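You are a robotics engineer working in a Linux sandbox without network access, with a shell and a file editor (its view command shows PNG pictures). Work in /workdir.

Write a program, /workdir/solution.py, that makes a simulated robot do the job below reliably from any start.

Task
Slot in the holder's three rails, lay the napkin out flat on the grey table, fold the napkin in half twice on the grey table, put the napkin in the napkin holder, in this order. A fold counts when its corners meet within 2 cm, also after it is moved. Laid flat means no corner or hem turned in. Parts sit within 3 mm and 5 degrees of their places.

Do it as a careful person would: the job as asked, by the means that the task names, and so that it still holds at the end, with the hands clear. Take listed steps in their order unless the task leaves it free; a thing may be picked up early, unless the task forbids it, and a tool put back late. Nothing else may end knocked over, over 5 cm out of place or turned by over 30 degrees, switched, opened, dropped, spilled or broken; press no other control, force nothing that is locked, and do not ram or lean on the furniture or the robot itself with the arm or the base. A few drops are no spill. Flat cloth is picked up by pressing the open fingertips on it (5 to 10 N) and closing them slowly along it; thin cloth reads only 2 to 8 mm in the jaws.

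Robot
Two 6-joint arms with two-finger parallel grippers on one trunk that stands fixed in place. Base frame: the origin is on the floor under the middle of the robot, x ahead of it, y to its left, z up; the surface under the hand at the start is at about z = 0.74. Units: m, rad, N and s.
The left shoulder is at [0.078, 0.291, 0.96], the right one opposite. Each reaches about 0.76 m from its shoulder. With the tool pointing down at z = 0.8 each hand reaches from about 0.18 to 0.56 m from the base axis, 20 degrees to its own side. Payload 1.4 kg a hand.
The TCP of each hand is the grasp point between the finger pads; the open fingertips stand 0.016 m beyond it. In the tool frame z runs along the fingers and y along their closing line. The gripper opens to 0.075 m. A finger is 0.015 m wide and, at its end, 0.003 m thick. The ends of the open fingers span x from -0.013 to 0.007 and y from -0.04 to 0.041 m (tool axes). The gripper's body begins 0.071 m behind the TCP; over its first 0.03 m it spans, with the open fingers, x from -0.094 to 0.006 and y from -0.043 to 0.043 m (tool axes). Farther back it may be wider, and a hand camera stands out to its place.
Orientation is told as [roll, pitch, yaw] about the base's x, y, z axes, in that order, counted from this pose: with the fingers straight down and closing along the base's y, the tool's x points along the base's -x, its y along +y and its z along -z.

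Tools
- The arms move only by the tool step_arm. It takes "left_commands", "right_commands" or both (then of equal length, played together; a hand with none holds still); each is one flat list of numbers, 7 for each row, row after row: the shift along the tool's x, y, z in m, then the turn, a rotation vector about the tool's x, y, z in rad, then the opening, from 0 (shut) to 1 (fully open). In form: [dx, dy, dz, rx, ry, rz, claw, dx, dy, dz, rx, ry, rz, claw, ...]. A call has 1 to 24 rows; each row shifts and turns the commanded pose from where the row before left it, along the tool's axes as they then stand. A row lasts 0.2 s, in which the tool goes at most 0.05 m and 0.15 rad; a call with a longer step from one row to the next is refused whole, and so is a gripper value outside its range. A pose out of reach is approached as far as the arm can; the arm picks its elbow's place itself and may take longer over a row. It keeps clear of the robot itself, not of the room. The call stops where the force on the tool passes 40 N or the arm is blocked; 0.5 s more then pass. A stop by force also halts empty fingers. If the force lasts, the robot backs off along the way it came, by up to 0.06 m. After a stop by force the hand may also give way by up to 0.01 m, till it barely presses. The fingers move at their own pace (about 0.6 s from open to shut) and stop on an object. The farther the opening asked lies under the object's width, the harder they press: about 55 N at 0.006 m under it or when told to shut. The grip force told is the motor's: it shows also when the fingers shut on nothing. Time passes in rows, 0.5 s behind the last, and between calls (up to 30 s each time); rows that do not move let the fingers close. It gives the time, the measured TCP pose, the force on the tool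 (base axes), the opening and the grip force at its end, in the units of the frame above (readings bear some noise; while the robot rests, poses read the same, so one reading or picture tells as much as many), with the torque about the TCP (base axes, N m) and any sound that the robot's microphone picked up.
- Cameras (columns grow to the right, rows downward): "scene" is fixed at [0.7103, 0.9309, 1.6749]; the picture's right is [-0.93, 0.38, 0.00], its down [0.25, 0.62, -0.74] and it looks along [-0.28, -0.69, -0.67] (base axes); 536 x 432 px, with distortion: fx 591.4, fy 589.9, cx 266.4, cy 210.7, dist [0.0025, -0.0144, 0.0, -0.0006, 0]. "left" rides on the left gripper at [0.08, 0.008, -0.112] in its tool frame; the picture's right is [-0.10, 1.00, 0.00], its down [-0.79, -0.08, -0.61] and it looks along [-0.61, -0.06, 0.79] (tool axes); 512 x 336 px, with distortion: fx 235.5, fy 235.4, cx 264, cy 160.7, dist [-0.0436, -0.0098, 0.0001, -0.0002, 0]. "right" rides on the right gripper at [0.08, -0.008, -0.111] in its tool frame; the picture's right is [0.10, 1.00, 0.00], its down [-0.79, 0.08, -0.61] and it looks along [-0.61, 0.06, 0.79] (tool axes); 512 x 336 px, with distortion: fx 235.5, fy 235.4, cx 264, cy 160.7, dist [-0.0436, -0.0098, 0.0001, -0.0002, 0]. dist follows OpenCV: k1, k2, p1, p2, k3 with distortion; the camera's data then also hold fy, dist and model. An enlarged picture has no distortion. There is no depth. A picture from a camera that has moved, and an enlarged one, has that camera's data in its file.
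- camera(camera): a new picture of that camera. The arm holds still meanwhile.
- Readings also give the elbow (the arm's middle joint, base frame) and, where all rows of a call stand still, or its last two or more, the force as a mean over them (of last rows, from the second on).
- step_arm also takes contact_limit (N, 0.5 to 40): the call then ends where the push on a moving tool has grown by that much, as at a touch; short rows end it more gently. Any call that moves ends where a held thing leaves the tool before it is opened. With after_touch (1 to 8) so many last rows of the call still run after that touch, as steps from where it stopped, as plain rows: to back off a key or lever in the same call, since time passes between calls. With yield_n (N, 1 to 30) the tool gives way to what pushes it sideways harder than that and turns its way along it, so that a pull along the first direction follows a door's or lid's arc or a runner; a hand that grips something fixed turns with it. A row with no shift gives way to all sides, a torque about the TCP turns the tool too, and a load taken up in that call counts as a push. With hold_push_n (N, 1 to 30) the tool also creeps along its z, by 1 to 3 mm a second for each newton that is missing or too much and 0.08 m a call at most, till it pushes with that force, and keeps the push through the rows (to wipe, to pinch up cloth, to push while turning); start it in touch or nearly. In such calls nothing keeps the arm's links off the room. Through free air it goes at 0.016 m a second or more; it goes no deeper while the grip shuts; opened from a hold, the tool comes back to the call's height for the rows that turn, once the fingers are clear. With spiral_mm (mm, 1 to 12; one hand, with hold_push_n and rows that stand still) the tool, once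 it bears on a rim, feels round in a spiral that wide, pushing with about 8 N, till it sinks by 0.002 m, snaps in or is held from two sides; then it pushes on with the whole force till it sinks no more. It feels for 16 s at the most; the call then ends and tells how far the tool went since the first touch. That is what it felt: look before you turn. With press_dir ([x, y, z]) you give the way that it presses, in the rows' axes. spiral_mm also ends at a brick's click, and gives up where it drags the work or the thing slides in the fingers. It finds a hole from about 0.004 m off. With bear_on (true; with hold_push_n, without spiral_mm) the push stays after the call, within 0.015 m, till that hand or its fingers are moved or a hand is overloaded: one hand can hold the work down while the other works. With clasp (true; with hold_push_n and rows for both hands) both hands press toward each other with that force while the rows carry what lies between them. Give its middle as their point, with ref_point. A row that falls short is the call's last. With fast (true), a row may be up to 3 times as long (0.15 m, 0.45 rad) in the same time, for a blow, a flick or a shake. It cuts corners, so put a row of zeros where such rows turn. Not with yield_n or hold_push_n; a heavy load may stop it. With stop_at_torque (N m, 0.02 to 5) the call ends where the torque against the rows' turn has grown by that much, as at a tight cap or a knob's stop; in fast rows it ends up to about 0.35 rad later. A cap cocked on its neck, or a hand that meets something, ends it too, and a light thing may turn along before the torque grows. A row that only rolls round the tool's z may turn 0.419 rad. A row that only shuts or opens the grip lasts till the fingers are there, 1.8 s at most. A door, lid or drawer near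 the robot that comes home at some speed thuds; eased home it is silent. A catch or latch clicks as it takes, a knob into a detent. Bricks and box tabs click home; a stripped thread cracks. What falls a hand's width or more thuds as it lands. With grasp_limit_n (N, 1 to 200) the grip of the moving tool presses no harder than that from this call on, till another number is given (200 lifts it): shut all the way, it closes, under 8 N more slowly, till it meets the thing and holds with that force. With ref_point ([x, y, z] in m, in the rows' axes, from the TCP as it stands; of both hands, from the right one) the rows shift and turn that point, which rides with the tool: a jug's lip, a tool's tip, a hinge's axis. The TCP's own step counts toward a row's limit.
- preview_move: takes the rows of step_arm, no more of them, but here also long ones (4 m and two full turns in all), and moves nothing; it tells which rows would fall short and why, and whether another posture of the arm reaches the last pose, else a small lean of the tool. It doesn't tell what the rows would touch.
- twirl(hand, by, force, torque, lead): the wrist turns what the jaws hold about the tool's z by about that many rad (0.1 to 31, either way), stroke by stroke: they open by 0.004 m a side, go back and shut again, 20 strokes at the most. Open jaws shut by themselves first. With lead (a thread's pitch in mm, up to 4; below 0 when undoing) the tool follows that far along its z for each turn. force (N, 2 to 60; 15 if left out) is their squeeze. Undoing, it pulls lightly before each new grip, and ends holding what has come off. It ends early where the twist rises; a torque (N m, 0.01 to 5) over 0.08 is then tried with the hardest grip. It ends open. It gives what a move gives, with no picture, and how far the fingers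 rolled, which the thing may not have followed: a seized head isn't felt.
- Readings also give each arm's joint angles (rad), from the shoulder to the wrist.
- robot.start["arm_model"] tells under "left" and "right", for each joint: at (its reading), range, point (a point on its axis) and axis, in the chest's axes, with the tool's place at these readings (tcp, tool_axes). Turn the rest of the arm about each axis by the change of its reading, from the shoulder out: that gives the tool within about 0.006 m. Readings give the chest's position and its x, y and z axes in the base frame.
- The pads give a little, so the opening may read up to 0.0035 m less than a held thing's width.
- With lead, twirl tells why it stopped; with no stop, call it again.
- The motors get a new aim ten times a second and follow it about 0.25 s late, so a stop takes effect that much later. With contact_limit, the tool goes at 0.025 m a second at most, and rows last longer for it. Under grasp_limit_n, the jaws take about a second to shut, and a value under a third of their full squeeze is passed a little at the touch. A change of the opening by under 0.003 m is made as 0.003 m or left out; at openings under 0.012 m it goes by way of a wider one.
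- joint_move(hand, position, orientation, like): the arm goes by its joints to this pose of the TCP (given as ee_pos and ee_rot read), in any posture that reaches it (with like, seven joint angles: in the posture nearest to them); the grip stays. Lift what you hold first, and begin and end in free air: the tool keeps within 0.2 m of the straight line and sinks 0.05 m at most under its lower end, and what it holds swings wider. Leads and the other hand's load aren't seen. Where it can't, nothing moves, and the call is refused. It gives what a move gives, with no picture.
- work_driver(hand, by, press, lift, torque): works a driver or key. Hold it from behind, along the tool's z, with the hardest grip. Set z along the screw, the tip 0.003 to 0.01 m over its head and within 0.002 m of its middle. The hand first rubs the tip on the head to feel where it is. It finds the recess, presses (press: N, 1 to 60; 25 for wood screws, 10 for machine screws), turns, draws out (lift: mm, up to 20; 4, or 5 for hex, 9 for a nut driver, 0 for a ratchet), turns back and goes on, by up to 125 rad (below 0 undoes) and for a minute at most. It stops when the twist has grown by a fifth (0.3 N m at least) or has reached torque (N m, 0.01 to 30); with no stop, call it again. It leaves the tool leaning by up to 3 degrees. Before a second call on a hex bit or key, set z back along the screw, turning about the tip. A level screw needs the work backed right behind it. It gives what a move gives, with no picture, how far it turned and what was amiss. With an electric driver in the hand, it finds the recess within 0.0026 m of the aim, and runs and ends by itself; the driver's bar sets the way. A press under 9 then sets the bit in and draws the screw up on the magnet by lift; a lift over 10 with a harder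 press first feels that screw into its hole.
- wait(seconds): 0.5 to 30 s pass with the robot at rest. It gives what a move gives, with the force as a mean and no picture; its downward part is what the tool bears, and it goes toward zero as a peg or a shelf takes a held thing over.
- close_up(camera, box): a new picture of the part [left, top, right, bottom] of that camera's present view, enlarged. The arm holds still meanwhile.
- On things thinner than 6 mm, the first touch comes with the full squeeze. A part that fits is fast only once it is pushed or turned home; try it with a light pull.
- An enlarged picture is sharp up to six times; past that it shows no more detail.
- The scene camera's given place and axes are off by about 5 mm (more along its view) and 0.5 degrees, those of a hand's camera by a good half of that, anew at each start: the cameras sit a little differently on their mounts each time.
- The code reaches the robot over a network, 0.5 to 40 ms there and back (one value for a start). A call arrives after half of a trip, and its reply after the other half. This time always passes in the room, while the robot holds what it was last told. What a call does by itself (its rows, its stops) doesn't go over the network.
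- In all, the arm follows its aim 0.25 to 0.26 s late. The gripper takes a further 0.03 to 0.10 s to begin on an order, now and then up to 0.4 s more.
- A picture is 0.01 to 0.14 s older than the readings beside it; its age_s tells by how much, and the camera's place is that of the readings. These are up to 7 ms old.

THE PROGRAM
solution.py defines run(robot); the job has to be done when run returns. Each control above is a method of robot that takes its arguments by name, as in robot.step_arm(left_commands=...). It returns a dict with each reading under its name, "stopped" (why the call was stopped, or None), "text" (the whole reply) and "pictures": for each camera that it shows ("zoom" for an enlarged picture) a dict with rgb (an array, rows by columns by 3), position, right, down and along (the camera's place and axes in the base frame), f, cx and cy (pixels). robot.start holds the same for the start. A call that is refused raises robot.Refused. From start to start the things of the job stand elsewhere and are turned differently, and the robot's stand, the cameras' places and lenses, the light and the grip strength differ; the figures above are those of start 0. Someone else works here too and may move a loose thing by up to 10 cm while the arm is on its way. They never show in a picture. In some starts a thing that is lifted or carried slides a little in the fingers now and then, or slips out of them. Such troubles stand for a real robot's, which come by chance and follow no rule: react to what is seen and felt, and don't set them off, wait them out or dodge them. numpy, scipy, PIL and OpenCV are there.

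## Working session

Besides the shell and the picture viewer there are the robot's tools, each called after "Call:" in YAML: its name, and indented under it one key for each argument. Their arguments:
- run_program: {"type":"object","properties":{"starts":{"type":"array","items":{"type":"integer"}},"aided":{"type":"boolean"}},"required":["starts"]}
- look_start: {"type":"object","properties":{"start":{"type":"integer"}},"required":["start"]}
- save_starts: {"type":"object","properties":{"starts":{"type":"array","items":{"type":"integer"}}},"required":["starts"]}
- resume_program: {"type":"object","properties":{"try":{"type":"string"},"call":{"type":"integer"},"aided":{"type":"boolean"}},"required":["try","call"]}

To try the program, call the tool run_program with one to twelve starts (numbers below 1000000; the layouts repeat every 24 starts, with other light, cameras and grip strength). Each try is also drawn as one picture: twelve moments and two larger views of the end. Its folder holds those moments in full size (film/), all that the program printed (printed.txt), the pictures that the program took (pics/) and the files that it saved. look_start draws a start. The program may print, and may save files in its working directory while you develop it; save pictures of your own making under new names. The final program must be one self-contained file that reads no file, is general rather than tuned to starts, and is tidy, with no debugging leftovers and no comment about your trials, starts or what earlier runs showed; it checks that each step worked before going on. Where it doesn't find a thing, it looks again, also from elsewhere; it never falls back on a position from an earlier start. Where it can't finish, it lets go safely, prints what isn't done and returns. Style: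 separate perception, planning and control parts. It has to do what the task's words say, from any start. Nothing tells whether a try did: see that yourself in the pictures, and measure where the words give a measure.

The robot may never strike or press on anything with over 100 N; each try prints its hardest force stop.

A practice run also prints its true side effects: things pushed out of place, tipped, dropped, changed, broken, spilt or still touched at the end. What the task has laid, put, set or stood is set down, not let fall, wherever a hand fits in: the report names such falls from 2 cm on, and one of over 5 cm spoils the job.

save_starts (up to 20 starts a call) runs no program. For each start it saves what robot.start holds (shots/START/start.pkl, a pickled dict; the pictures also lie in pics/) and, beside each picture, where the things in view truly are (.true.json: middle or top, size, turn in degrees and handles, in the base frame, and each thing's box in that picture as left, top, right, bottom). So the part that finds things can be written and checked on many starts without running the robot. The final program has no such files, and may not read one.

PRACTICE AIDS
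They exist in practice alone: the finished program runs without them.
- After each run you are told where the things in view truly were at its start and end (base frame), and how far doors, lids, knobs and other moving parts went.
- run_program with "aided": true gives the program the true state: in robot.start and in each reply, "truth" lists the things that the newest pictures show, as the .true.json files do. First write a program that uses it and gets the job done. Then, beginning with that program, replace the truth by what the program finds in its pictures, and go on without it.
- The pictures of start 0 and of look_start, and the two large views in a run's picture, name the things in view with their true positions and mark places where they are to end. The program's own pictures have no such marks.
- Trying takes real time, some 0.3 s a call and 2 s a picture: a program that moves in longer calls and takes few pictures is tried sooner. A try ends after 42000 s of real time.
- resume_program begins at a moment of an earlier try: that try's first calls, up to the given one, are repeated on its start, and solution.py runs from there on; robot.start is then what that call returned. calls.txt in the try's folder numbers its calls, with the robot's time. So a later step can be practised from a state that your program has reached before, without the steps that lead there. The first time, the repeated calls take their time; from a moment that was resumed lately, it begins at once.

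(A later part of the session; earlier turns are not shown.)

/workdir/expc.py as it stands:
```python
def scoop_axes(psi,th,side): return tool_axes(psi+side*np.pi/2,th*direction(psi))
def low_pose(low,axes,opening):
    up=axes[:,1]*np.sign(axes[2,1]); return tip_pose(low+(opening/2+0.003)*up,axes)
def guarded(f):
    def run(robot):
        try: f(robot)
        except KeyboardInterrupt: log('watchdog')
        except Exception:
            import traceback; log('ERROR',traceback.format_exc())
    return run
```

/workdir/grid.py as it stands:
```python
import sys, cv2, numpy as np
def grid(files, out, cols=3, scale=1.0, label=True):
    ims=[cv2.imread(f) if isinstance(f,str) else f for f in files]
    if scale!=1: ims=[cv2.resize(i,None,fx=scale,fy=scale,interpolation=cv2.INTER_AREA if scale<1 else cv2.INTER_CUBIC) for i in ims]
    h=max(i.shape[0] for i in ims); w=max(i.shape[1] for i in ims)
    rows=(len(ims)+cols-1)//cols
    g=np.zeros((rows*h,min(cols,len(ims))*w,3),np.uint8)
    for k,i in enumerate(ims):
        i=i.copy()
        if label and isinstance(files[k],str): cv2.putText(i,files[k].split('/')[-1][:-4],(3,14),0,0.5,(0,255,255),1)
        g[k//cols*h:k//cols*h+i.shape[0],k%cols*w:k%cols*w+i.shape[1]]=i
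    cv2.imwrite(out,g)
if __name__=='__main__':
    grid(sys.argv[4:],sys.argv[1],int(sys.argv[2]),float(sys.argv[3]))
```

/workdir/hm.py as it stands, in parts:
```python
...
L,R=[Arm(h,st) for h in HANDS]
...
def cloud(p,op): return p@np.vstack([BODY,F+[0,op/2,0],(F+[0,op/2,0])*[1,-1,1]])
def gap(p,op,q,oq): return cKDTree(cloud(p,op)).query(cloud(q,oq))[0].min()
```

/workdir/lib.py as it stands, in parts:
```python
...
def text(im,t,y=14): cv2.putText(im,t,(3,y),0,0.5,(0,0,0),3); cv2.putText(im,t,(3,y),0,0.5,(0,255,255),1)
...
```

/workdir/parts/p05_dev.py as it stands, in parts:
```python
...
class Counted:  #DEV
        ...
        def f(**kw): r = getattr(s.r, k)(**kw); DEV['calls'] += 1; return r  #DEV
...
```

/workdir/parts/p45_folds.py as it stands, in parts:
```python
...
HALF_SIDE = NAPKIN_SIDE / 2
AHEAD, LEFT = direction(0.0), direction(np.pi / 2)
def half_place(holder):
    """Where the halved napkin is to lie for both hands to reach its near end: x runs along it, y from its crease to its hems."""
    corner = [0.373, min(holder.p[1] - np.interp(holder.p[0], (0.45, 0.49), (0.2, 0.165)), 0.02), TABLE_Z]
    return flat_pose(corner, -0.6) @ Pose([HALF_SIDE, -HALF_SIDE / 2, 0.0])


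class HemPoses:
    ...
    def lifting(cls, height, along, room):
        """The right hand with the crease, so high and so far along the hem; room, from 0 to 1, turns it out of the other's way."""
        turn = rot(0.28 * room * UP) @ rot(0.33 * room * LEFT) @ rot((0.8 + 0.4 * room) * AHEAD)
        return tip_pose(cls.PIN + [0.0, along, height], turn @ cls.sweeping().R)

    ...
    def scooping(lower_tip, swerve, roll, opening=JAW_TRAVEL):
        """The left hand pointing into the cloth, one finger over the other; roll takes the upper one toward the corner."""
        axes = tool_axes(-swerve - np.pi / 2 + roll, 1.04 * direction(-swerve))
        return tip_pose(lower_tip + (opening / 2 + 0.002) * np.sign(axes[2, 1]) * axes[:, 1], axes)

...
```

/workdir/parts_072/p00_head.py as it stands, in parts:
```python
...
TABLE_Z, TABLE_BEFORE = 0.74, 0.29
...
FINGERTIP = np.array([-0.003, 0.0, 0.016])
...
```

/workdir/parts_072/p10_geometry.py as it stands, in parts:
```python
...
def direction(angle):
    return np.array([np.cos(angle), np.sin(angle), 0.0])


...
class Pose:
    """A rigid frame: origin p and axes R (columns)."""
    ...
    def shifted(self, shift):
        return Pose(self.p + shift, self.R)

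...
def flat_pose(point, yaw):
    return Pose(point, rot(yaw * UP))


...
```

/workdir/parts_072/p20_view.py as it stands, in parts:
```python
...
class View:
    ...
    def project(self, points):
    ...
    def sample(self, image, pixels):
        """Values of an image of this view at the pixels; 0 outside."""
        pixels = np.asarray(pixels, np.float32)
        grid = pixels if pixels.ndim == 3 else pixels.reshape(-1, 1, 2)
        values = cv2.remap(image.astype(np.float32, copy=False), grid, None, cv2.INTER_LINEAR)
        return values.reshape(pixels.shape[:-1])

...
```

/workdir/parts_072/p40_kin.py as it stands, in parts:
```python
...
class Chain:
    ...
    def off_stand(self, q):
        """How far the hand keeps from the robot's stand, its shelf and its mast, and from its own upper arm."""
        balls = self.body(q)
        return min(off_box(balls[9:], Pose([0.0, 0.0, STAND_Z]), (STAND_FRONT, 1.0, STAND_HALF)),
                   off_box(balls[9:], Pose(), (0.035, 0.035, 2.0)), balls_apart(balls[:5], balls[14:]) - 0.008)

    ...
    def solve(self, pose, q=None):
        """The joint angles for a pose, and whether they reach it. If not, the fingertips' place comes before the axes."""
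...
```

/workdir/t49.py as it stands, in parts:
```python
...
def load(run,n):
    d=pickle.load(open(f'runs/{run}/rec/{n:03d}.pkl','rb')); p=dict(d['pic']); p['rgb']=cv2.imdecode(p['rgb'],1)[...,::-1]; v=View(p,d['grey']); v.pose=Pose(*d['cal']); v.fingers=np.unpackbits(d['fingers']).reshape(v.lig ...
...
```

View /workdir/view/a.png

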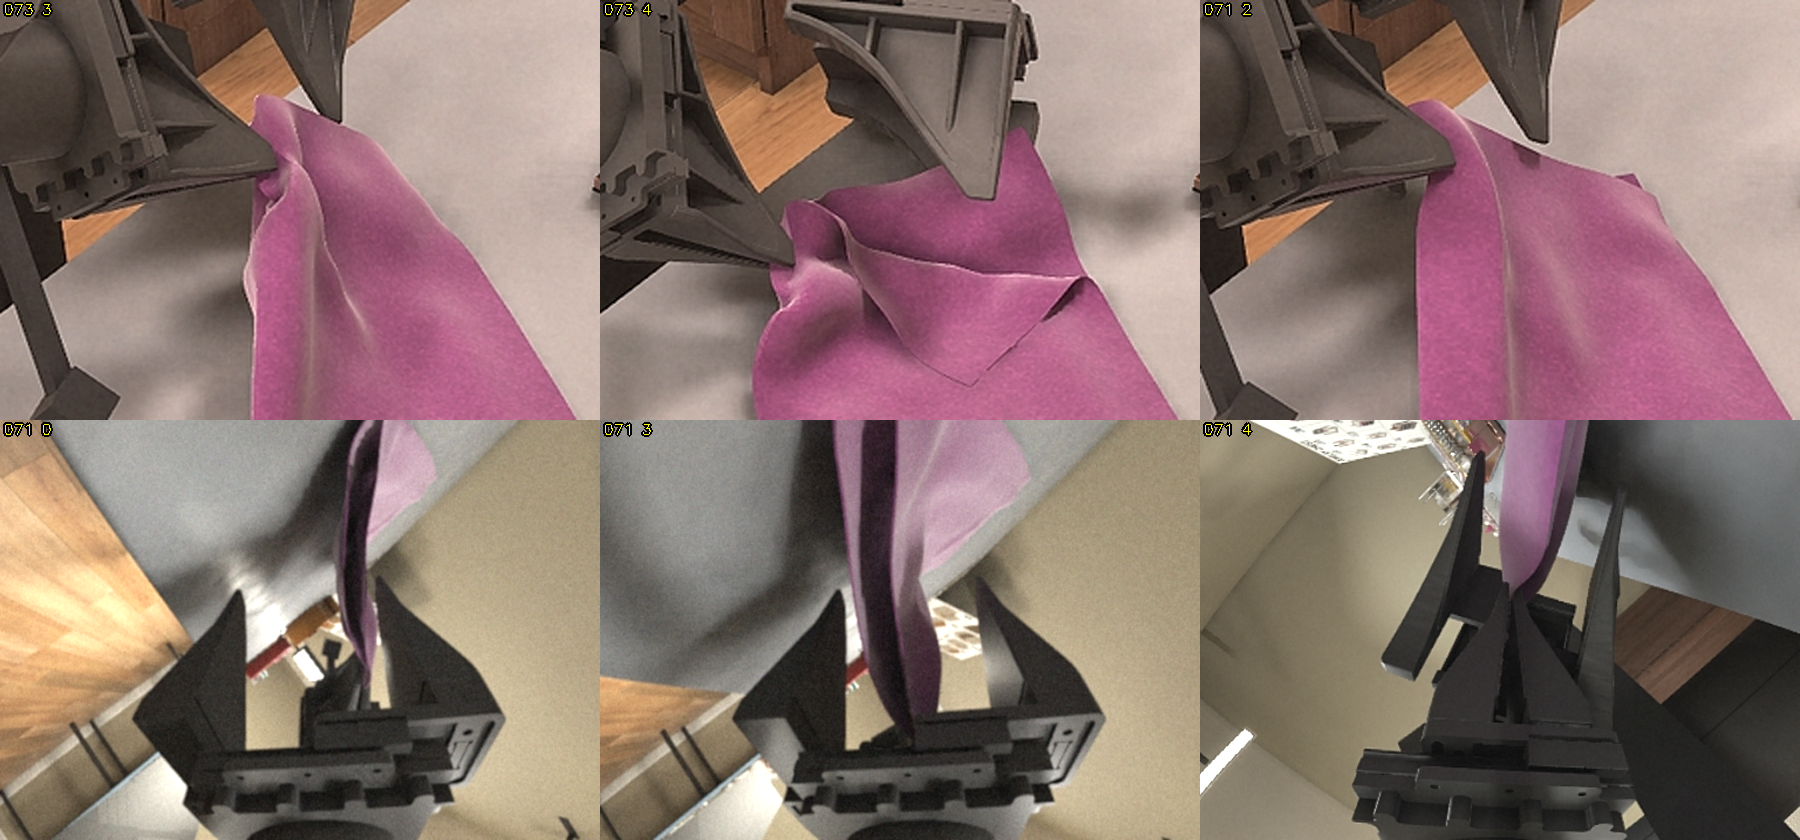

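```bash
cd /workdir && cat lib.py | head -50; cat parts/p20*.py; cat parts/p10*.py | grep -E 'def |class '
```

```text
import glob,pickle,json,sys,time,os
src=''.join(open(f).read() for f in sorted(glob.glob('/workdir/parts/p[0-9]*.py')))
exec(compile(src,'all_parts','exec'))
from grid import grid
np.set_printoptions(precision=4, suppress=True, linewidth=170)
def big(v,s=1): return cv2.resize(v.rgb[...,::-1].copy(),None,fx=s,fy=s,interpolation=cv2.INTER_CUBIC)
def dots(im,P,col,s=1,r=1):
    for p in np.reshape(P,(-1,2)): cv2.circle(im,tuple((((p+.5)*s-.5)*16).astype(int)),int(r*16),col,-1,cv2.LINE_AA,4)
def text(im,t,y=14): cv2.putText(im,t,(3,y),0,0.5,(0,0,0),3); cv2.putText(im,t,(3,y),0,0.5,(0,255,255),1)
def load(f):
    d=pickle.load(open(f,'rb')); d['pic']['rgb']=cv2.imdecode(d['pic']['rgb'],1)[...,::-1].copy(); d['view']=View(d['pic'],d['grey']); d['file']=f
    d['pose']={h:Pose(d['r'][h+'_ee_pos'],Rotation.from_euler('xyz',d['r'][h+'_ee_rot']).as_matrix()@FINGERS_DOWN) for h in HANDS}
    if 'cal' in d: d['view'].pose=Pose(*d['cal']); d['pose']={h:Pose(*d['tools'][h]) for h in HANDS}
    if d['cam']!='scene': d['view'].mark_fingers(d['pose'][d['cam']],d['r'][d['cam']+'_gripper_width'])
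    if 'fingers' in d: d['view'].fingers=np.unpackbits(d['fingers']).reshape(d['view'].light.shape)>0
    return d
def recs(run): return [load(f) for f in sorted(glob.glob(f'/workdir/runs/{run}/rec/*.pkl'))]
def shot(k):
    return pickle.load(open(f'/workdir/shots/{k}/start.pkl','rb')), json.load(open(f'/workdir/shots/{k}/pics/000_scene.true.json'))['things']


# =============================================================================
# Perception: pictures and colours
# =============================================================================

class View:
    """A picture with its camera model. grey is the table's colour in that camera."""

    def __init__(self, picture, grey=None):
        self.rgb = picture["rgb"]
        axes = np.array([picture["right"], picture["down"], picture["along"]], float).T
        self.pose = Pose(picture["position"], Rotation.from_matrix(axes).as_matrix())
        self.focal = np.array([picture["f"], picture.get("fy", picture["f"])], float)
        self.centre = np.array([picture["cx"], picture["cy"]], float)
        self.dist = np.array(picture.get("dist", np.zeros(5)), float)
        self.size = np.array(self.rgb.shape[1::-1])
        level = max(np.percentile(self.rgb[..., 1], 75), 1.0) if grey is None else np.exp(grey[2])
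        logs = np.log(cv2.GaussianBlur(self.rgb.astype(np.float32), (0, 0), 0.6 if level > 80 else 0.9) + np.float32(0.05 * level))
        red, blue = logs[..., 0] - logs[..., 1], logs[..., 2] - logs[..., 1]
        self.light = logs[..., 1]
        self.grey = self.table_colour(red, blue) if grey is None else grey
        self.red, self.blue = red - np.float32(self.grey[0]), blue - np.float32(self.grey[1])
        self.light = self.light - np.float32(self.grey[2])
        self.fingers = np.zeros(self.light.shape, bool)

    def mark_fingers(self, tool, width):
        """Marks what the gripper that carries the camera hides."""
        parts = [[[0.018, y, z] for y in np.linspace(-0.052, 0.052, 5) for z in (-0.067, -0.1)]]
        parts += [[[x, side * (width / 2 + y), z] for x, y, z in FINGER_SHAPE] for side in (-1, 1)]
        parts = [parts[0], parts[1] + parts[2]] if width < 0.02 else parts
        mask = np.zeros(self.light.shape, np.uint8)
        for part in parts:
            cv2.fillConvexPoly(mask, cv2.convexHull(self.project(tool @ part).astype(np.int32)), 1)
        margin = 2 * int(0.022 * self.focal[0]) + 1
        self.fingers = cv2.dilate(mask, cv2.getStructuringElement(cv2.MORPH_ELLIPSE, (margin, margin))) > 0

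    def mark_balls(self, balls):
        """Marks what balls, rows of x, y, z and radius, may hide."""
        mask = self.fingers.astype(np.uint8)
        for centre, radius in zip(balls[:, :3], balls[:, 3] + 0.018):
            depth = (centre - self.pose.p) @ self.pose.R[:, 2]
            if depth > 0.5 * norm(centre - self.pose.p):
                cv2.circle(mask, tuple(int(v) for v in self.project(centre)), int(self.focal[0] * radius / depth), 1, -1)
        self.fingers = mask > 0

    def table_colour(self, red, blue):
        """The commonest colour where the table in front of the robot must lie."""
        x, y = np.meshgrid(np.linspace(0.28, 0.72, 45), np.linspace(-0.55, 0.55, 110))
        pixels = self.project(np.c_[x.ravel(), y.ravel(), np.full(x.size, TABLE_Z)])
        u, v = np.round(pixels[self.shows(pixels)]).astype(int).T
        colours = np.c_[red[v, u], blue[v, u], self.light[v, u]]
        bright = np.percentile(self.light, 75)
        colours = colours[(np.abs(colours[:, :2]).max(axis=1) < 0.25) & (colours[:, 2] > bright - 0.5)
                          & (self.rgb[v, u].max(axis=1) < 245)]
        if len(colours) < 20:
            return np.array([0.0, 0.0, bright])
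        trials = colours[::max(1, len(colours) // 150)]
        near = np.abs(trials[:, None, :2] - colours[None, :, :2]).max(axis=2) < 0.02
        return np.median(colours[near[near.sum(axis=1).argmax()]], axis=0)

    def placed(self, pose):
        """The same picture, taken to be seen from another camera pose."""
        other = copy.copy(self)
        other.pose = pose
        return other

    def project(self, points):
        local = (np.asarray(points, float) - self.pose.p) @ self.pose.R
        x, y = (local[..., i] / np.maximum(local[..., 2], 1e-4) for i in (0, 1))
        k1, k2, p1, p2 = self.dist[:4]
        r2 = np.minimum(x * x + y * y, 2.2)
        scale = 1 + k1 * r2 + k2 * r2 * r2
        bent = np.stack([x * scale + 2 * p1 * x * y + p2 * (r2 + 2 * x * x),
                         y * scale + 2 * p2 * x * y + p1 * (r2 + 2 * y * y)], axis=-1)
        return np.clip(bent * self.focal + self.centre, -1e4, 1e4)

    def rays(self, pixels):
        bent = (np.asarray(pixels, float) - self.centre) / self.focal
        straight = bent
        for _ in range(6):
            r2 = (straight ** 2).sum(axis=-1, keepdims=True)
            straight = bent / (1 + self.dist[0] * r2 + self.dist[1] * r2 * r2)
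        return np.concatenate([straight, np.ones_like(straight[..., :1])], axis=-1) @ self.pose.R.T

    def on_level(self, pixels, z):
        rays = self.rays(pixels)
        return self.pose.p + rays * ((z - self.pose.p[2]) / np.minimum(rays[..., 2:], -1e-3))

    def shows(self, pixels, margin=1):
        return ((pixels >= margin) & (pixels <= self.size - 1 - margin)).all(axis=-1)

    def sample(self, image, pixels):
        """Values of an image of this view at the pixels; 0 outside."""
        pixels = np.asarray(pixels, np.float32)
        grid = pixels if pixels.ndim == 3 else pixels.reshape(-1, 1, 2)
        values = cv2.remap(image.astype(np.float32, copy=False), grid, None, cv2.INTER_LINEAR)
        return values.reshape(pixels.shape[:-1])

    @property
    def purple(self):
        return np.minimum(self.red, self.blue * 1.3)

    @property
    def gold(self):
        return np.maximum(-self.blue - 0.5 * np.maximum(self.red, 0), 0) * (self.red > -0.08)

    @property
    def brass(self):
        """High on a rail's top, whether that shows gold or glares white."""
        return self.gold + self.light

    @property
    def glitter(self):
        return cv2.GaussianBlur(np.abs(self.light - cv2.GaussianBlur(self.light, (0, 0), 1.6)), (0, 0), 1.2)

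    @property
    def copper(self):
        return np.clip(self.red, -0.05, 0.3) * (self.blue < 0.1) * (self.blue > -0.4) * np.minimum(np.exp(self.light + 0.7), 1)


class Chart:
    """A level grid over the table: rows along x, columns along y."""

    def __init__(self, low, high, cell):
        self.low, self.cell = np.array(low[:2], float), cell
        self.shape = tuple(np.ceil((np.array(high[:2]) - self.low) / cell).astype(int) + 1)

    def points(self, z):
        return self.point(np.moveaxis(np.indices(self.shape), 0, -1), z)

    def point(self, index, z):
        xy = self.low + self.cell * np.asarray(index, float)
        return np.concatenate([xy, np.full_like(xy[..., :1], z)], axis=-1)

    def index(self, points):
        return (np.asarray(points, float)[..., :2] - self.low) / self.cell

    def draw(self, view, image, z):
        return view.sample(image, view.project(self.points(z)))


def find_steps(view, image, points, along, toward, reach, least):
    """Looks across model edges for the image's rise in the direction toward.

    Gives the pixels found, the edges' normals in the picture, and which of them count."""
    pixels = view.project(points)
    tangent = view.project(points + 1e-3 * along) - pixels
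    tangent /= np.maximum(np.linalg.norm(tangent, axis=1, keepdims=True), 1e-9)
    normal = tangent[:, ::-1] * [1, -1]
    normal *= np.where(((view.project(points + 1e-3 * toward) - pixels) * normal).sum(axis=1) < 0, -1, 1)[:, None]
    offsets = np.arange(-reach - 3, reach + 3.01, 0.5)
    lines = pixels[:, None] + offsets[None, :, None] * normal[:, None]
    profile = sum(view.sample(image, lines + side * tangent[:, None]) for side in (-1.5, 0, 1.5)) / 3
    rise = ndimage.gaussian_filter1d(profile, 2.0, axis=1, order=1)[:, 5:-5] * 6
    best = (rise * (1 - 0.3 * (offsets[5:-5] / (reach + 1)) ** 2))[:, 1:-1].argmax(axis=1) + 1
    before, peak, after = (rise[np.arange(len(best)), best + i] for i in (-1, 0, 1))
    fine = np.clip(0.5 * (before - after) / np.minimum(before - 2 * peak + after, -1e-6), -1, 1)
    found = pixels + (offsets[5:-5][best] + 0.5 * fine)[:, None] * normal
    return found, normal, view.shows(found, 4) & view.shows(pixels, 4) & (peak > least)


def fit_edges(view, frame, points, found, normal, guess, slack, pivot, scale):
    """Moves a frame so that its points fall on the edges found.

    slack tells how far it may well be from the guess (shift, then turn about the pivot).
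    Gives the frame, the errors in pixels and the fit's covariance for errors of one pixel."""
    def pose_of(v):
        return guess.turned(v[3:], pivot).shifted(v[:3])

    def misfit(v):
        return ((view.project(pose_of(v) @ points) - found) * normal).sum(axis=1)

    turn = rotvec(frame.R @ guess.R.T)
    v = np.r_[frame.p - guess.turned(turn, pivot).p, turn]
    for _ in range(6):
        errors = misfit(v)
        slopes = np.array([(misfit(v + 1e-5 * axis) - errors) / 1e-5 for axis in np.eye(6)]).T
        weights = 1 / (1 + (errors / scale) ** 2) ** 2 / max(scale, 1.0) ** 2
        normal_matrix = slopes.T @ (weights[:, None] * slopes) + np.diag(1 / np.square(slack))
        v = v - np.linalg.solve(normal_matrix, slopes.T @ (weights * errors) + v / np.square(slack))
    return pose_of(v), misfit(v), np.linalg.inv(normal_matrix)
def unit(v):
def norm(v):
def rot(vector):
def rotvec(matrix):
def heading(v):
def direction(angle):
def wrap(angle, period=2 * np.pi):
def at_height(point, z):
class Pose:
    def __init__(self, p=(0.0, 0.0, 0.0), R=None):
    def __matmul__(self, other):
    def inverse(self):
    def shifted(self, shift):
    def turned(self, vector, pivot=None):
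    def toward(self, other, part):
    def error_to(self, other):
    def gap(self, other):
    def yaw(self):
def flat_pose(point, yaw):
def tool_axes(yaw, lean=(0.0, 0.0)):
```

```bash
cd /workdir && cat parts/p42*.py parts/p70*.py; cat mock.py | head -60; cat hm.py
```

```text
def tip_pose(tip, axes):
    """The tool's pose that has its fingertips at this point."""
    return Pose(np.asarray(tip, float) - axes @ FINGERTIP, axes)


def outward(arm, point):
    return direction(heading(np.asarray(point) - arm.chain.base))


def carry_pose(tip, yaw, lean=0.0):
    """The fingers leaning by so much about their closing line, away from the camera's side."""
    return tip_pose(tip, tool_axes(yaw, lean * direction(yaw)))


def arms_apart(joints):
    """The gap between two arms at these joint angles."""
    return balls_apart(*(arm.chain.body(q) for arm, q in joints.items()))


def clearance(poses):
    return arms_apart({arm: arm.chain.solve(pose)[0] for arm, pose in poses.items()})


def route_clearance(joints, stages):
    """The least gap between the arms, or one and the stand, on swings through stages of joint angles."""
    gaps = []
    for stage in stages:
        for part in np.linspace(0.1, 1, 10):
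            now = {arm: q + part * (stage.get(arm, q) - q) for arm, q in joints.items()}
            gaps += [arms_apart(now)] + [arm.chain.off_stand(now[arm]) + 0.013 for arm in stage]
        joints = {**joints, **stage}
    return min(gaps)


def plan_route(joints, goals, idle):
    """Stages of poses that take the arms from these joint angles to their goals, clear of the robot. Idle arms may make way."""
    singly = [{arm: pose} for arm, pose in goals.items()]
    aside = {arm: rest_pose(arm) for arm in joints if arm in goals or arm in idle}
    halfway = {arm: arm.chain.forward((joints[arm] + arm.chain.solve(pose)[0]) / 2) for arm, pose in goals.items()}
    routes = [[goals], singly, singly[::-1]]
    routes += [[{arm: pose.shifted([out, 0.0, 0.0]) for arm, pose in halfway.items()}, goals] for out in (0.05, 0.1)]
    routes += [[{arm: pose}, goals] for arm, pose in aside.items()] + [[aside, goals]]
    best = (-np.inf, None)
    for route in routes:
        gap = route_clearance(joints, [{arm: arm.chain.solve(pose)[0] for arm, pose in stage.items()} for stage in route])
        best = (gap, route) if gap > best[0] + 0.003 else best
        if gap > 0.025:
            break
    if best[0] < .025 or best[1] is not routes[0]: log(f'  ROUTE gap {best[0]:.3f}', [i for i, r in enumerate(routes) if r is best[1]], [[a.name for a in s] for s in best[1]])  #DEV
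    return best[1]


def off_holder(arm, q, holder):
    """How far the hand, but for its fingertips, keeps from the holder."""
    balls = np.delete(arm.chain.body(q)[9:], 8, axis=0)
    return min(off_box(balls, holder, (BASE_HALF, BASE_HALF, POST_TOP)), balls_apart(balls, np.c_[holder @ PEARLS, [0.011] * 4]))


def can_hold(arm, pose):
    """Whether the arm reaches this pose clear of the stand."""
    q, reached = arm.chain.solve(pose)
    return reached and arm.chain.off_stand(q) > 0.018


def arching(begin, end, part, up):
    """The pose that has gone part of the way from one pose to another, and up of the way in height."""
    pose = begin.toward(end, part)
    return Pose(at_height(pose.p, begin.toward(end, up).p[2]), pose.R)


def can_pinch(arm, pose, holder):
    """Whether the arm reaches this low pose with something to spare, clear of the stand and the holder."""
    wrist = pose @ [-0.044, 0.0, -0.185] - arm.chain.base
    if norm(wrist[:2]) > 0.55 or abs(wrap(tool_yaw(pose) - heading(wrist))) > 2.0:
        return False
    q, reached = arm.chain.solve(pose.shifted(0.008 * outward(arm, pose.p)))
    return reached and arm.chain.off_stand(q) > 0.022 and off_holder(arm, q, holder) > 0.003


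def pinch_pose(arm, point, yaw, swerve, holder, lean=0.0):
    """A reachable pose with both fingertips level at this point, turned from yaw by swerve at most, and its cost.

    It leans by lean or more, if it can."""
    turns = np.arange(-int(swerve / 0.13), int(swerve / 0.13) + 1) * 0.13
    for cost, turn, lean in sorted((abs(turn) + 0.8 * abs(part - lean), turn, part) for turn in turns
                                   for part in np.arange(-6, 7) * 0.1):
        pose = carry_pose(point, yaw + turn, lean)
        if can_pinch(arm, pose, holder):
            return pose, cost
    return None, np.inf


def view_pose(arm, target, yaw, height, slant=0.31):
    """A reachable pose from which the arm's camera, about so high, sees the target clear of the fingers."""
    sight = unit([-0.3, 0.0, 0.95])
    for back in np.arange(0.0, 0.4, 0.03):
        for lift in (height, height - 0.03, height - 0.06):
            eye = target + lift * (UP - slant * direction(yaw)) - back * outward(arm, target)
            eye[0] = max(eye[0], NEAREST_X)
            axes = tool_axes(yaw)
            turn = np.cross(axes @ sight, unit(target - eye))
            axes = rot(unit(turn) * np.arcsin(norm(turn))) @ axes
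            pose = Pose(eye - axes @ arm.mount.p, axes)
            q, reached = arm.chain.solve(pose)
            if reached and pose.p[0] > NEAREST_X and pose.p[2] > TABLE_Z + 0.1 and arm.chain.off_stand(q) > 0.02:
                return pose
    return None


def rest_pose(arm):
    return carry_pose([0.29, 0.42 * arm.side, 0.94], 0.0)


def tool_yaw(pose):
    """The yaw that tool_axes takes for this pose, lean aside."""
    lean = np.cross(-UP, pose.R[:, 2])
    upright = rot(-unit(lean) * np.arccos(np.clip(-pose.R[2, 2], -1, 1))) @ pose.R
    return heading(-upright[:, 0])


# =============================================================================
# The job: looking round
# =============================================================================

class Bench:
    """The robot at the table: gets about, looks, and keeps track of the holder."""

    TRAVEL_Z = TABLE_Z + 0.11

    def __init__(self, robot):
        self.rig = Rig(robot)
        self.arms = list(self.rig.arms.values())
        self.calibration = None
        self.slotted = []

    @property
    def holder(self):
        return self.calibration.holder

    @property
    def keep_out(self):
        """The part of the table's plan beyond the holder, where other pink things stand."""
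        return TABLE_CHART.points(TABLE_Z)[..., 1] > self.holder.p[1] + BASE_HALF

    def travel(self, goals, opening=None, settle=0.0):
        """Takes the arms to these poses, rising clear of the table first. An arm that gets stuck draws off and tries again."""
        for _ in range(3):
            rise = {arm: Way(arm.goal.shifted((self.TRAVEL_Z - arm.tip[2]) * UP)) for arm in goals
                    if arm.tip[2] < self.TRAVEL_Z - 0.03}
            joints = {arm: arm.chain.solve(rise[arm].pose, arm.goal_q)[0] if arm in rise else arm.goal_q for arm in self.arms}
            idle = [arm for arm in self.arms if arm.tip[2] > self.TRAVEL_Z - 0.03 and arm.opening > 0]
            swings = [{arm: Way(pose, opening if arm in goals else None, swing=True) for arm, pose in stage.items()}
                      for stage in plan_route(joints, goals, idle)]
            done = self.rig.move(*([rise] if rise else []), *swings, speed=0.04, free=False)
            if done or all(arm.pose.gap(pose)[0] < 0.03 and arm.pose.gap(pose)[1] < 0.2 for arm, pose in goals.items()):
                break
            log('  STUCK')  #DEV
            for arm in goals:
                room = at_height([0.36, 0.25 * arm.side], max(arm.tip[2], self.TRAVEL_Z))
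                self.rig.go(arm, arm.goal.shifted(0.06 * unit(room - arm.tip)), free=False)
        for arm in goals:
            arm.stand_free()
        if settle:
            self.rig.settle(list(goals), settle)

    def rest(self, arms):
        away = {arm: rest_pose(arm) for arm in arms if norm(rest_pose(arm).p - arm.pose.p) > 0.03}
        if away:
            self.travel(away)

    def sight_holder(self, arm, view, anew=False):
        """Measures the holder in a hand's picture; anew, it may have been moved. Gives its pose in that picture, or None."""
        guess, score = spot_holder(view, self.holder)
        if score < 0.1:
            return None
        seen, agree, spread = fit_holder(view, guess, np.r_[[0.02] * 3, [0.08] * 3],
                                         rails=[guess @ place for place in self.slotted], pearls=PEARLS if anew else ())
        log(f'  holder {arm.name} score {score:.2f} agree {agree}', len(DEBUG.get('pearls', ())))  #DEV
        if agree < (50 if anew else 90):
            return None
        if anew:
            self.calibration.forget_holder(seen)
        self.calibration.add_holder(arm, view, seen, spread)
        return seen

    def look_at_holder(self, arm, yaw=0.0):
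        """Finds the holder again. Gives a picture of the whole of it, and its pose in that picture."""
        for turn in yaw + np.array([0.0, 0.0, 0.3, -0.3, 0.6]):
            pose = view_pose(arm, self.holder.p - 0.04 * direction(turn), turn, 0.36, 0.55)
            if pose is not None:
                self.travel({arm: pose}, JAW_TRAVEL)
                view, before = self.rig.look(arm.name), self.holder
                seen = self.sight_holder(arm, view, anew=True)
                if seen is not None and norm(self.holder.p - before.p) < 0.025:
                    return view, seen
        raise Halt("the holder was lost from sight")

    def find_holder(self):
        """Finds the holder, and learns from pictures of it where the hands truly are."""
        DEV['tag'] = 'cal'  #DEV
        self.rest(self.arms)
        holder, score = max((spot_holder(self.rig.look(camera)) for camera in ("scene",) + HANDS), key=lambda s: s[1])
        if score < 0.15:
            raise Halt("the holder was not found")
        self.calibration = Calibration(self.arms, holder)
        for arm in (self.rig.right, self.rig.left):
            views = []
            for turn, height in ((0.0, 0.36), (1.3, 0.34), (0.7, 0.25), (-0.7, 0.25), (-1.4, 0.34)):
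                pose = view_pose(arm, self.holder.p, heading(outward(arm, self.holder.p)) + turn * arm.side, height)
                if pose is not None:
                    self.travel({arm: pose})
                    views.append(self.rig.look(arm.name))
                    self.sight_holder(arm, views[-1])
            self.calibration.add_fingertips(arm, views)
            if arm is self.rig.right:
                self.rest([arm])
        log('CAL', (self.calibration.state * 1000).round(0))  #DEV

    def check_sheet(self, place, half):
        """The napkin as a sheet that is turned most like this place, if it lies as a rectangle of these half sizes; else None."""
        self.rest(self.arms)
        DEV['tag'] = 'z-check'  #DEV
        layers = np.prod(SPREAD / half)
        found = measure_sheet(Sight(self.rig.zoom(place.p, half[0] + 0.085), place.p[2] + 0.002 * layers - 0.001), half, place.yaw, self.keep_out)
        napkin_truth(f'check{layers:.0f}'); fold_truth(f'GAPS{layers:.0f}')  #DEV
        if found is None:
            return None
        sheet, faults = found
        log('SHEET', (sheet.frame.p[:2] * 1000).round(), round(sheet.frame.yaw, 2), (sheet.half * 2000).round(), 'rim', np.sort(faults[np.isfinite(faults)] * 1000)[::-1][:5].round(), 'unseen', np.isnan(faults).sum(), 'place', (place.p[:2] * 1000).round(), round(place.yaw, 2))  #DEV
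        if 'judge' in DEV: return Sheet(sheet.frame, half) if DEV['judge'](self, sheet, layers) else None  #DEV
        slack = 0.01 if layers == 1 else 0.02
        return Sheet(sheet.frame, half) if np.abs(sheet.half - half).max() < slack / 2 + 0.001 and not (faults > slack).any() else None

    def survey(self, near):
        """Looks at the napkin from both sides, and again where part of it was not seen."""
        rig, sights, napkin = self.rig, [], None
        goals = {arm: view_pose(arm, near + [0.0, 0.1 * arm.side, 0.0], -arm.side * np.pi / 2, 0.36, 0.5)
                 for arm in self.arms}
        for _ in range(5):
            goals = {arm: pose for arm, pose in goals.items() if pose is not None}
            if not goals:
                break
            self.travel(goals, JAW_TRAVEL)
            sights += [Sight(rig.look(arm.name)) for arm in goals]
            napkin = Napkin(sights, self.keep_out)
            if not napkin.found or len(napkin.unseen) < 40:
                break
            gap = napkin.unseen[np.linalg.norm(napkin.unseen - napkin.unseen.mean(axis=0), axis=1).argmin()]
            arm = rig.left if gap[1] > 0.05 else rig.right
            self.rest([rig.other(arm)])
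            goals = {arm: view_pose(arm, gap, heading(outward(arm, gap)), 0.35)}
        return napkin
from lib import *
class Mock:
    class Refused(Exception): pass
    def __init__(s,k):
        s.start,_=shot(k); s.arms={h:Arm(h,s.start) for h in HANDS}; s.q={h:a.motors for h,a in s.arms.items()}; s.cmd={h:a.pose for h,a in s.arms.items()}; s.w={h:.075 for h in HANDS}; s.t=0; s.poly=None; s.mingap=1; s.minstand=1
    def reply(s):
        r=dict(s.start); r.update(time_s=s.t,stopped=None,text='')
        for h in HANDS: r[h+'_joint angles']=np.insert(s.q[h],2,0).tolist(); r[h+'_gripper_width']=max(s.w[h],.0025); r[h+'_gripper_force']=50.*(s.w[h]==0)
        return r
    def step_arm(s,left_commands=None,right_commands=None,**kw):
        rows={h:np.reshape(c,(-1,7)) for h,c in zip(HANDS,(left_commands,right_commands)) if c is not None}
        for i in range(len(next(iter(rows.values())))):
            for h,R in rows.items():
                r=R[i]; assert norm(r[:3])<=.05 and norm(r[3:6])<=.15 and 0<=r[6]<=1,r
                s.cmd[h]=s.cmd[h]@Pose(r[:3],rot(r[3:6])); q=s.arms[h].told.solve(s.cmd[h],s.q[h])[0]
                s.q[h]=q-np.clip(q-s.q[h],Arm.BEHIND,Arm.AHEAD); s.w[h]=r[6]*.075
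            s.t+=.2; s.mingap=min(s.mingap,arms_apart({s.arms[h]:s.q[h] for h in HANDS})); s.minstand=min([s.minstand]+[s.arms[h].told.off_stand(s.q[h]) for h in HANDS])
        s.t+=.5; return s.reply()
    def draw(s,pic):
        v=View(pic,np.zeros(3)); im=np.full(pic['rgb'].shape,150,np.uint8)
        if s.poly is not None:
            P=np.vstack([np.linspace(a,b,20) for a,b in zip(s.poly,np.roll(s.poly,-1,0))]); cv2.fillPoly(im,[(v.project(P)*16).astype(np.int32)],(150,70,130),cv2.LINE_AA,4)
        pic['rgb']=im; return pic
    def camera(s,camera):
        pic=dict(s.start['pictures'][camera])
        if camera in HANDS:
            c=s.arms[camera].told.forward(s.q[camera])@s.arms[camera].told_mount; pic.update(position=c.p,right=c.R[:,0],down=c.R[:,1],along=c.R[:,2])
        return dict(pictures={camera:s.draw(pic)})
    def close_up(s,camera,box):
        pic=s.camera(camera)['pictures'][camera]; H,W=pic['rgb'].shape[:2]; l,t,r,b=box; assert 0<=l<r<=W and 0<=t<b<=H,box
        z=min(W/(r-l),H/(b-t)); pic.update(f=pic['f']*z,fy=pic['f']*z,cx=(pic['cx']-(l+r)/2)*z+W/2,cy=(pic['cy']-(t+b)/2)*z+H/2,dist=np.zeros(5))
        return dict(pictures={'zoom':s.draw(pic)})
def bench(k,H):
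    m=Mock(k); b=Bench(Counted(m)); b.calibration=Calibration(b.arms,flat_pose([*H,TABLE_Z],0)); b.rig.grey={c:np.array([0,0,5.06]) for c in b.rig.grey}
    import lib
    lib.record=lambda *a:None; lib.trace=lambda *a:None; lib.checkpoint=lambda *a,**k:None
    b.look_at_holder=lambda *a:None; b.calibration.add_touch=lambda *a:None
    return m,b
def rect(frame,half): return np.array([frame@[u*half[0],v*half[1],0] for u,v in((-1,-1),(1,-1),(1,1),(-1,1))])
if __name__=='__main__':
  for H in ((.54,.255),(.49,.105),(.44,.155)):
    m,b=bench(0,H); sp=Spreader(b); m.poly=rect(flat_pose(sp.place(.39,0),0),SPREAD); b.rest(b.arms)
    do=sp.flatten
    def do2(e,p): m.poly=rect(flat_pose(sp.place(list(e.values())[0][0]-.145*p[0],0),0),SPREAD); do(e,p)
    sp.flatten=do2
    for x in (.555,.225):
        n=b.survey(sp.place(.435,0)); print(sp.try_once(n,[(sp.place(x,0)+[0,s*.165,0],5) for s in (-1,1)],False),m.t,m.mingap,m.minstand)
    sp.try_once(n,[],True); m.poly=rect(flat_pose(sp.place(.44,0),0),SPREAD)
    sheet=sp.lay_flat(); f=Folder(b); lay=f.lay; halves=[HALVED[::-1],QUARTERED,QUARTERED]
    def lay2(arms,crease,*a,**k): lay(arms,crease,*a,**k); m.poly=rect(crease@Pose([.082,0,0]),halves.pop(0))
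    f.lay=lay2; q=f.fold_twice(sheet); print(m.t,m.mingap,m.minstand); print(f.put_in_holder(q),m.t,m.mingap,m.minstand); stand_clear(b)
from lib import *
from scipy.spatial import cKDTree
exec(open('expc.py').read())
st=pickle.load(open(glob.glob('shots/*/start.pkl')[0],'rb'))
L,R=[Arm(h,st) for h in HANDS]
def box(lo,hi,n=.008): return np.stack(np.meshgrid(*[np.linspace(a,b,max(2,int((b-a)/n)+1)) for a,b in zip(lo,hi)]),-1).reshape(-1,3)
F=np.array(FINGER_SHAPE); w=np.random.RandomState(0).dirichlet([.25]*len(F),400); F=np.vstack([F,w@F])
BODY=np.vstack([box((-.094,-.043,-.101),(.006,.043,-.071)),box((-.078,-.033,-.2),(-.01,.033,-.1)),box((0,-.012,-.13),(.1,.012,-.11)),box((.068,-.02,-.135),(.103,.02,-.1))])
def cloud(p,op): return p@np.vstack([BODY,F+[0,op/2,0],(F+[0,op/2,0])*[1,-1,1]])
def gap(p,op,q,oq): return cKDTree(cloud(p,op)).query(cloud(q,oq))[0].min()
```

```bash
cd /workdir && cat parts/p60*.py | sed -n 1,239p | grep -v '^$' | cut -c1-170 | sed -n 60,200p
```

```text
        lag = np.clip(self.aim_q - self.q, 1.6 * self.BEHIND, 1.6 * self.AHEAD)
        lead = np.where(error > 0, np.maximum(lag, 0.8 * self.AHEAD), np.minimum(lag, 0.8 * self.BEHIND))
        self.lead = np.where(np.abs(error) > 0.0015, lead, lag - error)
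        return self.goal_q + self.lead
    @property
    def tip(self):
        return self.pose @ FINGERTIP
    @property
    def miss(self):
        return self.goal @ FINGERTIP - self.tip
class Way:
    """A waypoint: the tool's pose, the jaws' opening and the force to push with. None keeps the pose or opening."""
    def __init__(self, pose=None, opening=None, push=(0.0, 0.0, 0.0), swing=False):
        self.pose, self.opening, self.push, self.swing = pose, opening, np.array(push, float), swing
class Rig:
    """The robot's arms and cameras."""
    def __init__(self, robot):
        self.robot = robot
        self.arms = {name: Arm(name, robot.start) for name in HANDS}
        self.left, self.right = self.arms["left"], self.arms["right"]
        self.grey = {name: View(picture).grey for name, picture in robot.start["pictures"].items()}
        self.scene = View(robot.start["pictures"]["scene"])
        self.reply = robot.start
    def other(self, arm):
        return self.left if arm is self.right else self.right
    def read(self, reply):
        self.reply = reply
        for arm in self.arms.values():
            arm.read(reply)
    def look(self, camera, box=None):
        if box is None:
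            reply = self.robot.camera(camera=camera)
        else:
            reply = self.robot.close_up(camera=camera, box=[int(v) for v in box])
        picture = reply["pictures"][camera if box is None else "zoom"]
        view = View(picture, self.grey[camera])
        if camera in self.arms:
            arm = self.arms[camera]
            arm.read_camera(view.pose)
            view.pose = arm.pose @ arm.mount
            view.mark_fingers(arm.pose, arm.width)
        for arm in self.arms.values():
            if arm.name != camera:
                view.mark_balls(arm.chain.body(arm.q))
        record(self, camera, picture, reply, view)  #DEV
        return view
    def zoom(self, point, reach):
        """An enlarged picture from the scene camera of the level square that reaches so far round the point."""
        pixels = self.scene.project(point + reach * np.array([[x, y, 0.0] for x in (-1, 1) for y in (-1, 1)]))
        low = np.clip(pixels.min(axis=0), 0, self.scene.size - 41)
        return self.look("scene", np.r_[low, np.clip(pixels.max(axis=0), low + 40, self.scene.size - 1)])
    def move(self, *legs, speed=0.035, settle=0.0, free=True, **options):
        """Runs legs, each a dict from arm to Way, the arms in step. speed is in metres a row.
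        With settle, it corrects the end till it is that near. A move in free air that falls short
        is tried once more. Tells whether it ran to its end."""
        tracks = {arm: [] for arm in self.arms.values() if any(arm in leg for leg in legs)}
        for number, leg in enumerate(legs):
            count = max(self.rows_for(arm, way, speed) for arm, way in leg.items())
            parts = np.arange(1, count + 1) / count
            if number == len(legs) - 1 and count > 1:
                parts = np.r_[parts[:-1], 1 - 0.3 / count, 1.0]
            for arm, track in tracks.items():
                track += self.track(arm, leg.get(arm, Way(push=arm.push)), parts)
        ends = {arm: Way(arm.goal, arm.opening) for arm in tracks}
        done = self.play(tracks, **options)
        if free and not done and not self.reply["stopped"]:
            done = self.move(ends, speed=speed, free=False)
        if done and settle:
            self.settle(list(tracks), settle)
        return done
    def go(self, arm, pose=None, opening=None, push=(0.0, 0.0, 0.0), swing=False, **options):
        return self.move({arm: Way(pose, opening, push, swing)}, **options)
    def settle(self, arms, within, tries=3):
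        for _ in range(tries):
            off = [arm for arm in arms if norm(arm.miss) > within or arm.goal.gap(arm.pose)[1] > 8 * within]
            if not off:
                return
            self.play({arm: [(arm.trim(), arm.opening)] for arm in off})
    @staticmethod
    def rows_for(arm, way, speed):
        q = arm.goal_q if way.pose is None else arm.chain.solve(way.pose, None if way.swing else arm.goal_q)[0]
        shift, turn = arm.goal.gap(arm.chain.forward(q))
        turn = max(turn, np.abs(q - arm.goal_q).max() * (1.0 if way.swing else 0.5))
        jaws = 0.0 if way.opening is None else abs(way.opening - arm.opening)
        return int(np.ceil(max(shift / speed, turn / min(0.13, 6 * speed), norm(way.push - arm.push) / 4,
                               jaws / speed if speed < 0.01 else 0.0, 0.5)))
    @staticmethod
    def track(arm, way, parts):
        """The aims and openings of one leg: straight, or by the joints if it is a swing."""
        begin, begin_q, push, opening = arm.goal, arm.goal_q, arm.push, arm.opening
        end = begin if way.pose is None else way.pose
        end_q = arm.chain.solve(end)[0] if way.swing else None
        arm.opening = opening if way.opening is None else float(np.clip(way.opening, 0, JAW_TRAVEL))
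        rows = []
        for part in parts:
            if way.swing:
                q = begin_q + part * (end_q - begin_q)
            else:
                q = arm.chain.solve(begin.toward(end, part), arm.goal_q)[0]
                if part == 1 and norm(arm.chain.forward(q) @ FINGERTIP - end @ FINGERTIP) > .004: log('UNREACHED', arm.name, end.p, arm.chain.forward(q).gap(end))  #DEV
            rows.append((arm.advance(q, push + part * (way.push - push)), opening + part * (arm.opening - opening)))
        return rows
    def play(self, tracks, **options):
        """Sends tracks of (aim, opening) as rows that keep to the robot's limits."""
        rows = {arm: [] for arm in tracks}
        last = {arm: arm.aim_q for arm in tracks}
        for aims in zip(*tracks.values()):
            gaps = [arm.told.forward(last[arm]).gap(arm.told.forward(q)) for arm, (q, _) in zip(tracks, aims)]
            count = int(np.ceil(max(max(shift / 0.047, turn / 0.143, 0.5) for shift, turn in gaps)))
            for arm, (q, opening) in zip(tracks, aims):
                for before, after in zip(np.linspace(last[arm], q, count + 1), np.linspace(last[arm], q, count + 1)[1:]):
                    step = arm.told.forward(before).inverse() @ arm.told.forward(after)
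                    rows[arm].append((after, [*step.p, *rotvec(step.R), opening / JAW_TRAVEL]))
                last[arm] = q
        for first in range(0, len(next(iter(rows.values()))), 24):
            chunks = {arm: rows[arm][first:first + 24] for arm in rows}
            self.read(self.robot.step_arm(**{arm.name + "_commands": [float(v) for _, row in chunk for v in row]
                                             for arm, chunk in chunks.items()}, **options))
            for arm, chunk in chunks.items():
                arm.aim_q = chunk[-1][0]
            trace(self, chunks)  #DEV
            if self.reply["stopped"]:
                for arm in chunks:
                    arm.restart()
                return False
            short = [arm for arm in chunks if arm.name + " hand out of reach" in self.reply["text"]]
            if short:
                for arm in chunks:
                    self.resync(arm)
                return False
        return True
    def resync(self, arm):
        """Sets the robot's command to where the arm is, after rows that fell short."""
        arm.restart()
        try:
            self.read(self.robot.joint_move(hand=arm.name, position=self.reply[arm.name + "_ee_pos"],
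                                            orientation=self.reply[arm.name + "_ee_rot"],
                                            like=self.reply[arm.name + "_joint angles"]))
            log('  RESYNC', arm.name, ((arm.aim_q - arm.motors) * 1000).round(), self.reply['time_s'], self.reply['text'][:200] if self.reply['stopped'] else '')  #DEV
        except self.robot.Refused:
            log('  RESYNC refused')  #DEV
```

```bash
cd /workdir && cat > t51.py <<'E'
from hm import *
hem=HemPoses
for H in ((.54,.205),(.49,.105),(.44,.155),(.44,.205),(.49,.155)):
    h=flat_pose([*H,TABLE_Z],0); f=half_place(h)@Pose([-HALF_SIDE,HALF_SIDE/2,0]); out=[]
    for back in (.075,.095,.115):
        p=f@hem.scooping(hem.ENTRY-back*AHEAD,.15,.89); q,ok=L.chain.solve(p); out.append((ok,round(L.chain.off_stand(q),3)))
    p=f@hem.scooping(hem.ENTRY,.15,.89); r=f@hem.lifting(.09,.03,1)
    print(H,out,'gap',[round(gap(p.shifted(s*p.R[:,1]),.075,r,0),3) for s in (-.02,-.01,0,.01,.02,.03)],'low',cloud(p,.075)[:,2].min()-TABLE_Z)
p=hem.scooping(hem.ENTRY,.15,.89); print(p.R,p@FINGERTIP,p@L.mount.p)
for n in (0,3):
    d=load(f'runs/071_start114/rec/{n:03d}.pkl'); v=d['view']; P=d['pose']['left']; Rr=d['pose']['right']; a=direction(-.6)
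    s=np.arange(-60,61)*.001; pts=P@FINGERTIP+s[:,None]*P.R[:,1]
    for hx in (-.045,-.035,-.02):
        Q=pts+((Rr@FINGERTIP-pts)@a+hx)[:,None]*a; px=v.project(Q); m=v.sample(v.purple,px)>.14; print(n,hx,s[m][[0,-1]] if m.any() else None,m.sum(),(v.sample(v.fingers,px)>0).sum())
E
python t51.py
```

```text
(0.54, 0.205) [(True, 0.017), (True, 0.006), (True, -0.001)] gap [np.float64(0.017), np.float64(0.024), np.float64(0.03), np.float64(0.03), np.float64(0.025), np.float64(0.017)] low 0.01609599272809703
(0.49, 0.105) [(True, 0.017), (True, 0.006), (True, -0.001)] gap [np.float64(0.017), np.float64(0.024), np.float64(0.03), np.float64(0.03), np.float64(0.025), np.float64(0.017)] low 0.01609599272809703
(0.44, 0.155) [(True, 0.017), (True, 0.006), (True, -0.001)] gap [np.float64(0.017), np.float64(0.024), np.float64(0.03), np.float64(0.03), np.float64(0.025), np.float64(0.017)] low 0.01609599272809703
(0.44, 0.205) [(True, 0.017), (True, 0.006), (True, -0.001)] gap [np.float64(0.017), np.float64(0.024), np.float64(0.03), np.float64(0.03), np.float64(0.025), np.float64(0.017)] low 0.01609599272809703
(0.49, 0.155) [(True, 0.017), (True, 0.006), (True, -0.001)] gap [np.float64(0.017), np.float64(0.024), np.float64(0.03), np.float64(0.03), np.float64(0.025), np.float64(0.017)] low 0.01609599272809703
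[[-0.2949  0.4312  0.8527]
 [ 0.6811  0.7207 -0.1289]
 [-0.6701  0.5428 -0.5062]] [ 0.049  -0.0895  0.0434] [-0.0816 -0.0102  0.0562]
0 -0.045 [0.025 0.039] 9 37
0 -0.035 [0.02  0.034] 7 29
0 -0.02 [0.026 0.028] 3 24
3 -0.045 [0.023 0.052] 21 80
3 -0.035 [0.014 0.047] 25 56
3 -0.02 [-0.001  0.037] 24 46
```

```bash
cd /workdir && cat > t50.py <<'E'
from lib import *
ims=[]
for a in sys.argv[2:]:
    run,ns=a.split(':')
    for n in ns.split(','):
        d=pickle.load(open(glob.glob(f'runs/{run}*/rec/{int(n):03d}.pkl')[0],'rb')); im=cv2.imdecode(d['pic']['rgb'],1)
        im=cv2.resize(im,(512,336),interpolation=cv2.INTER_CUBIC); text(im,f'{run} {n} {d["cam"]} {d["tag"]}'); ims.append(im)
grid(ims,'view/a.png',int(sys.argv[1]))
E
mv t50.py pv.py; python pv.py 3 071:12,15,18 073:6,8,9
```

```text
(no output)
```

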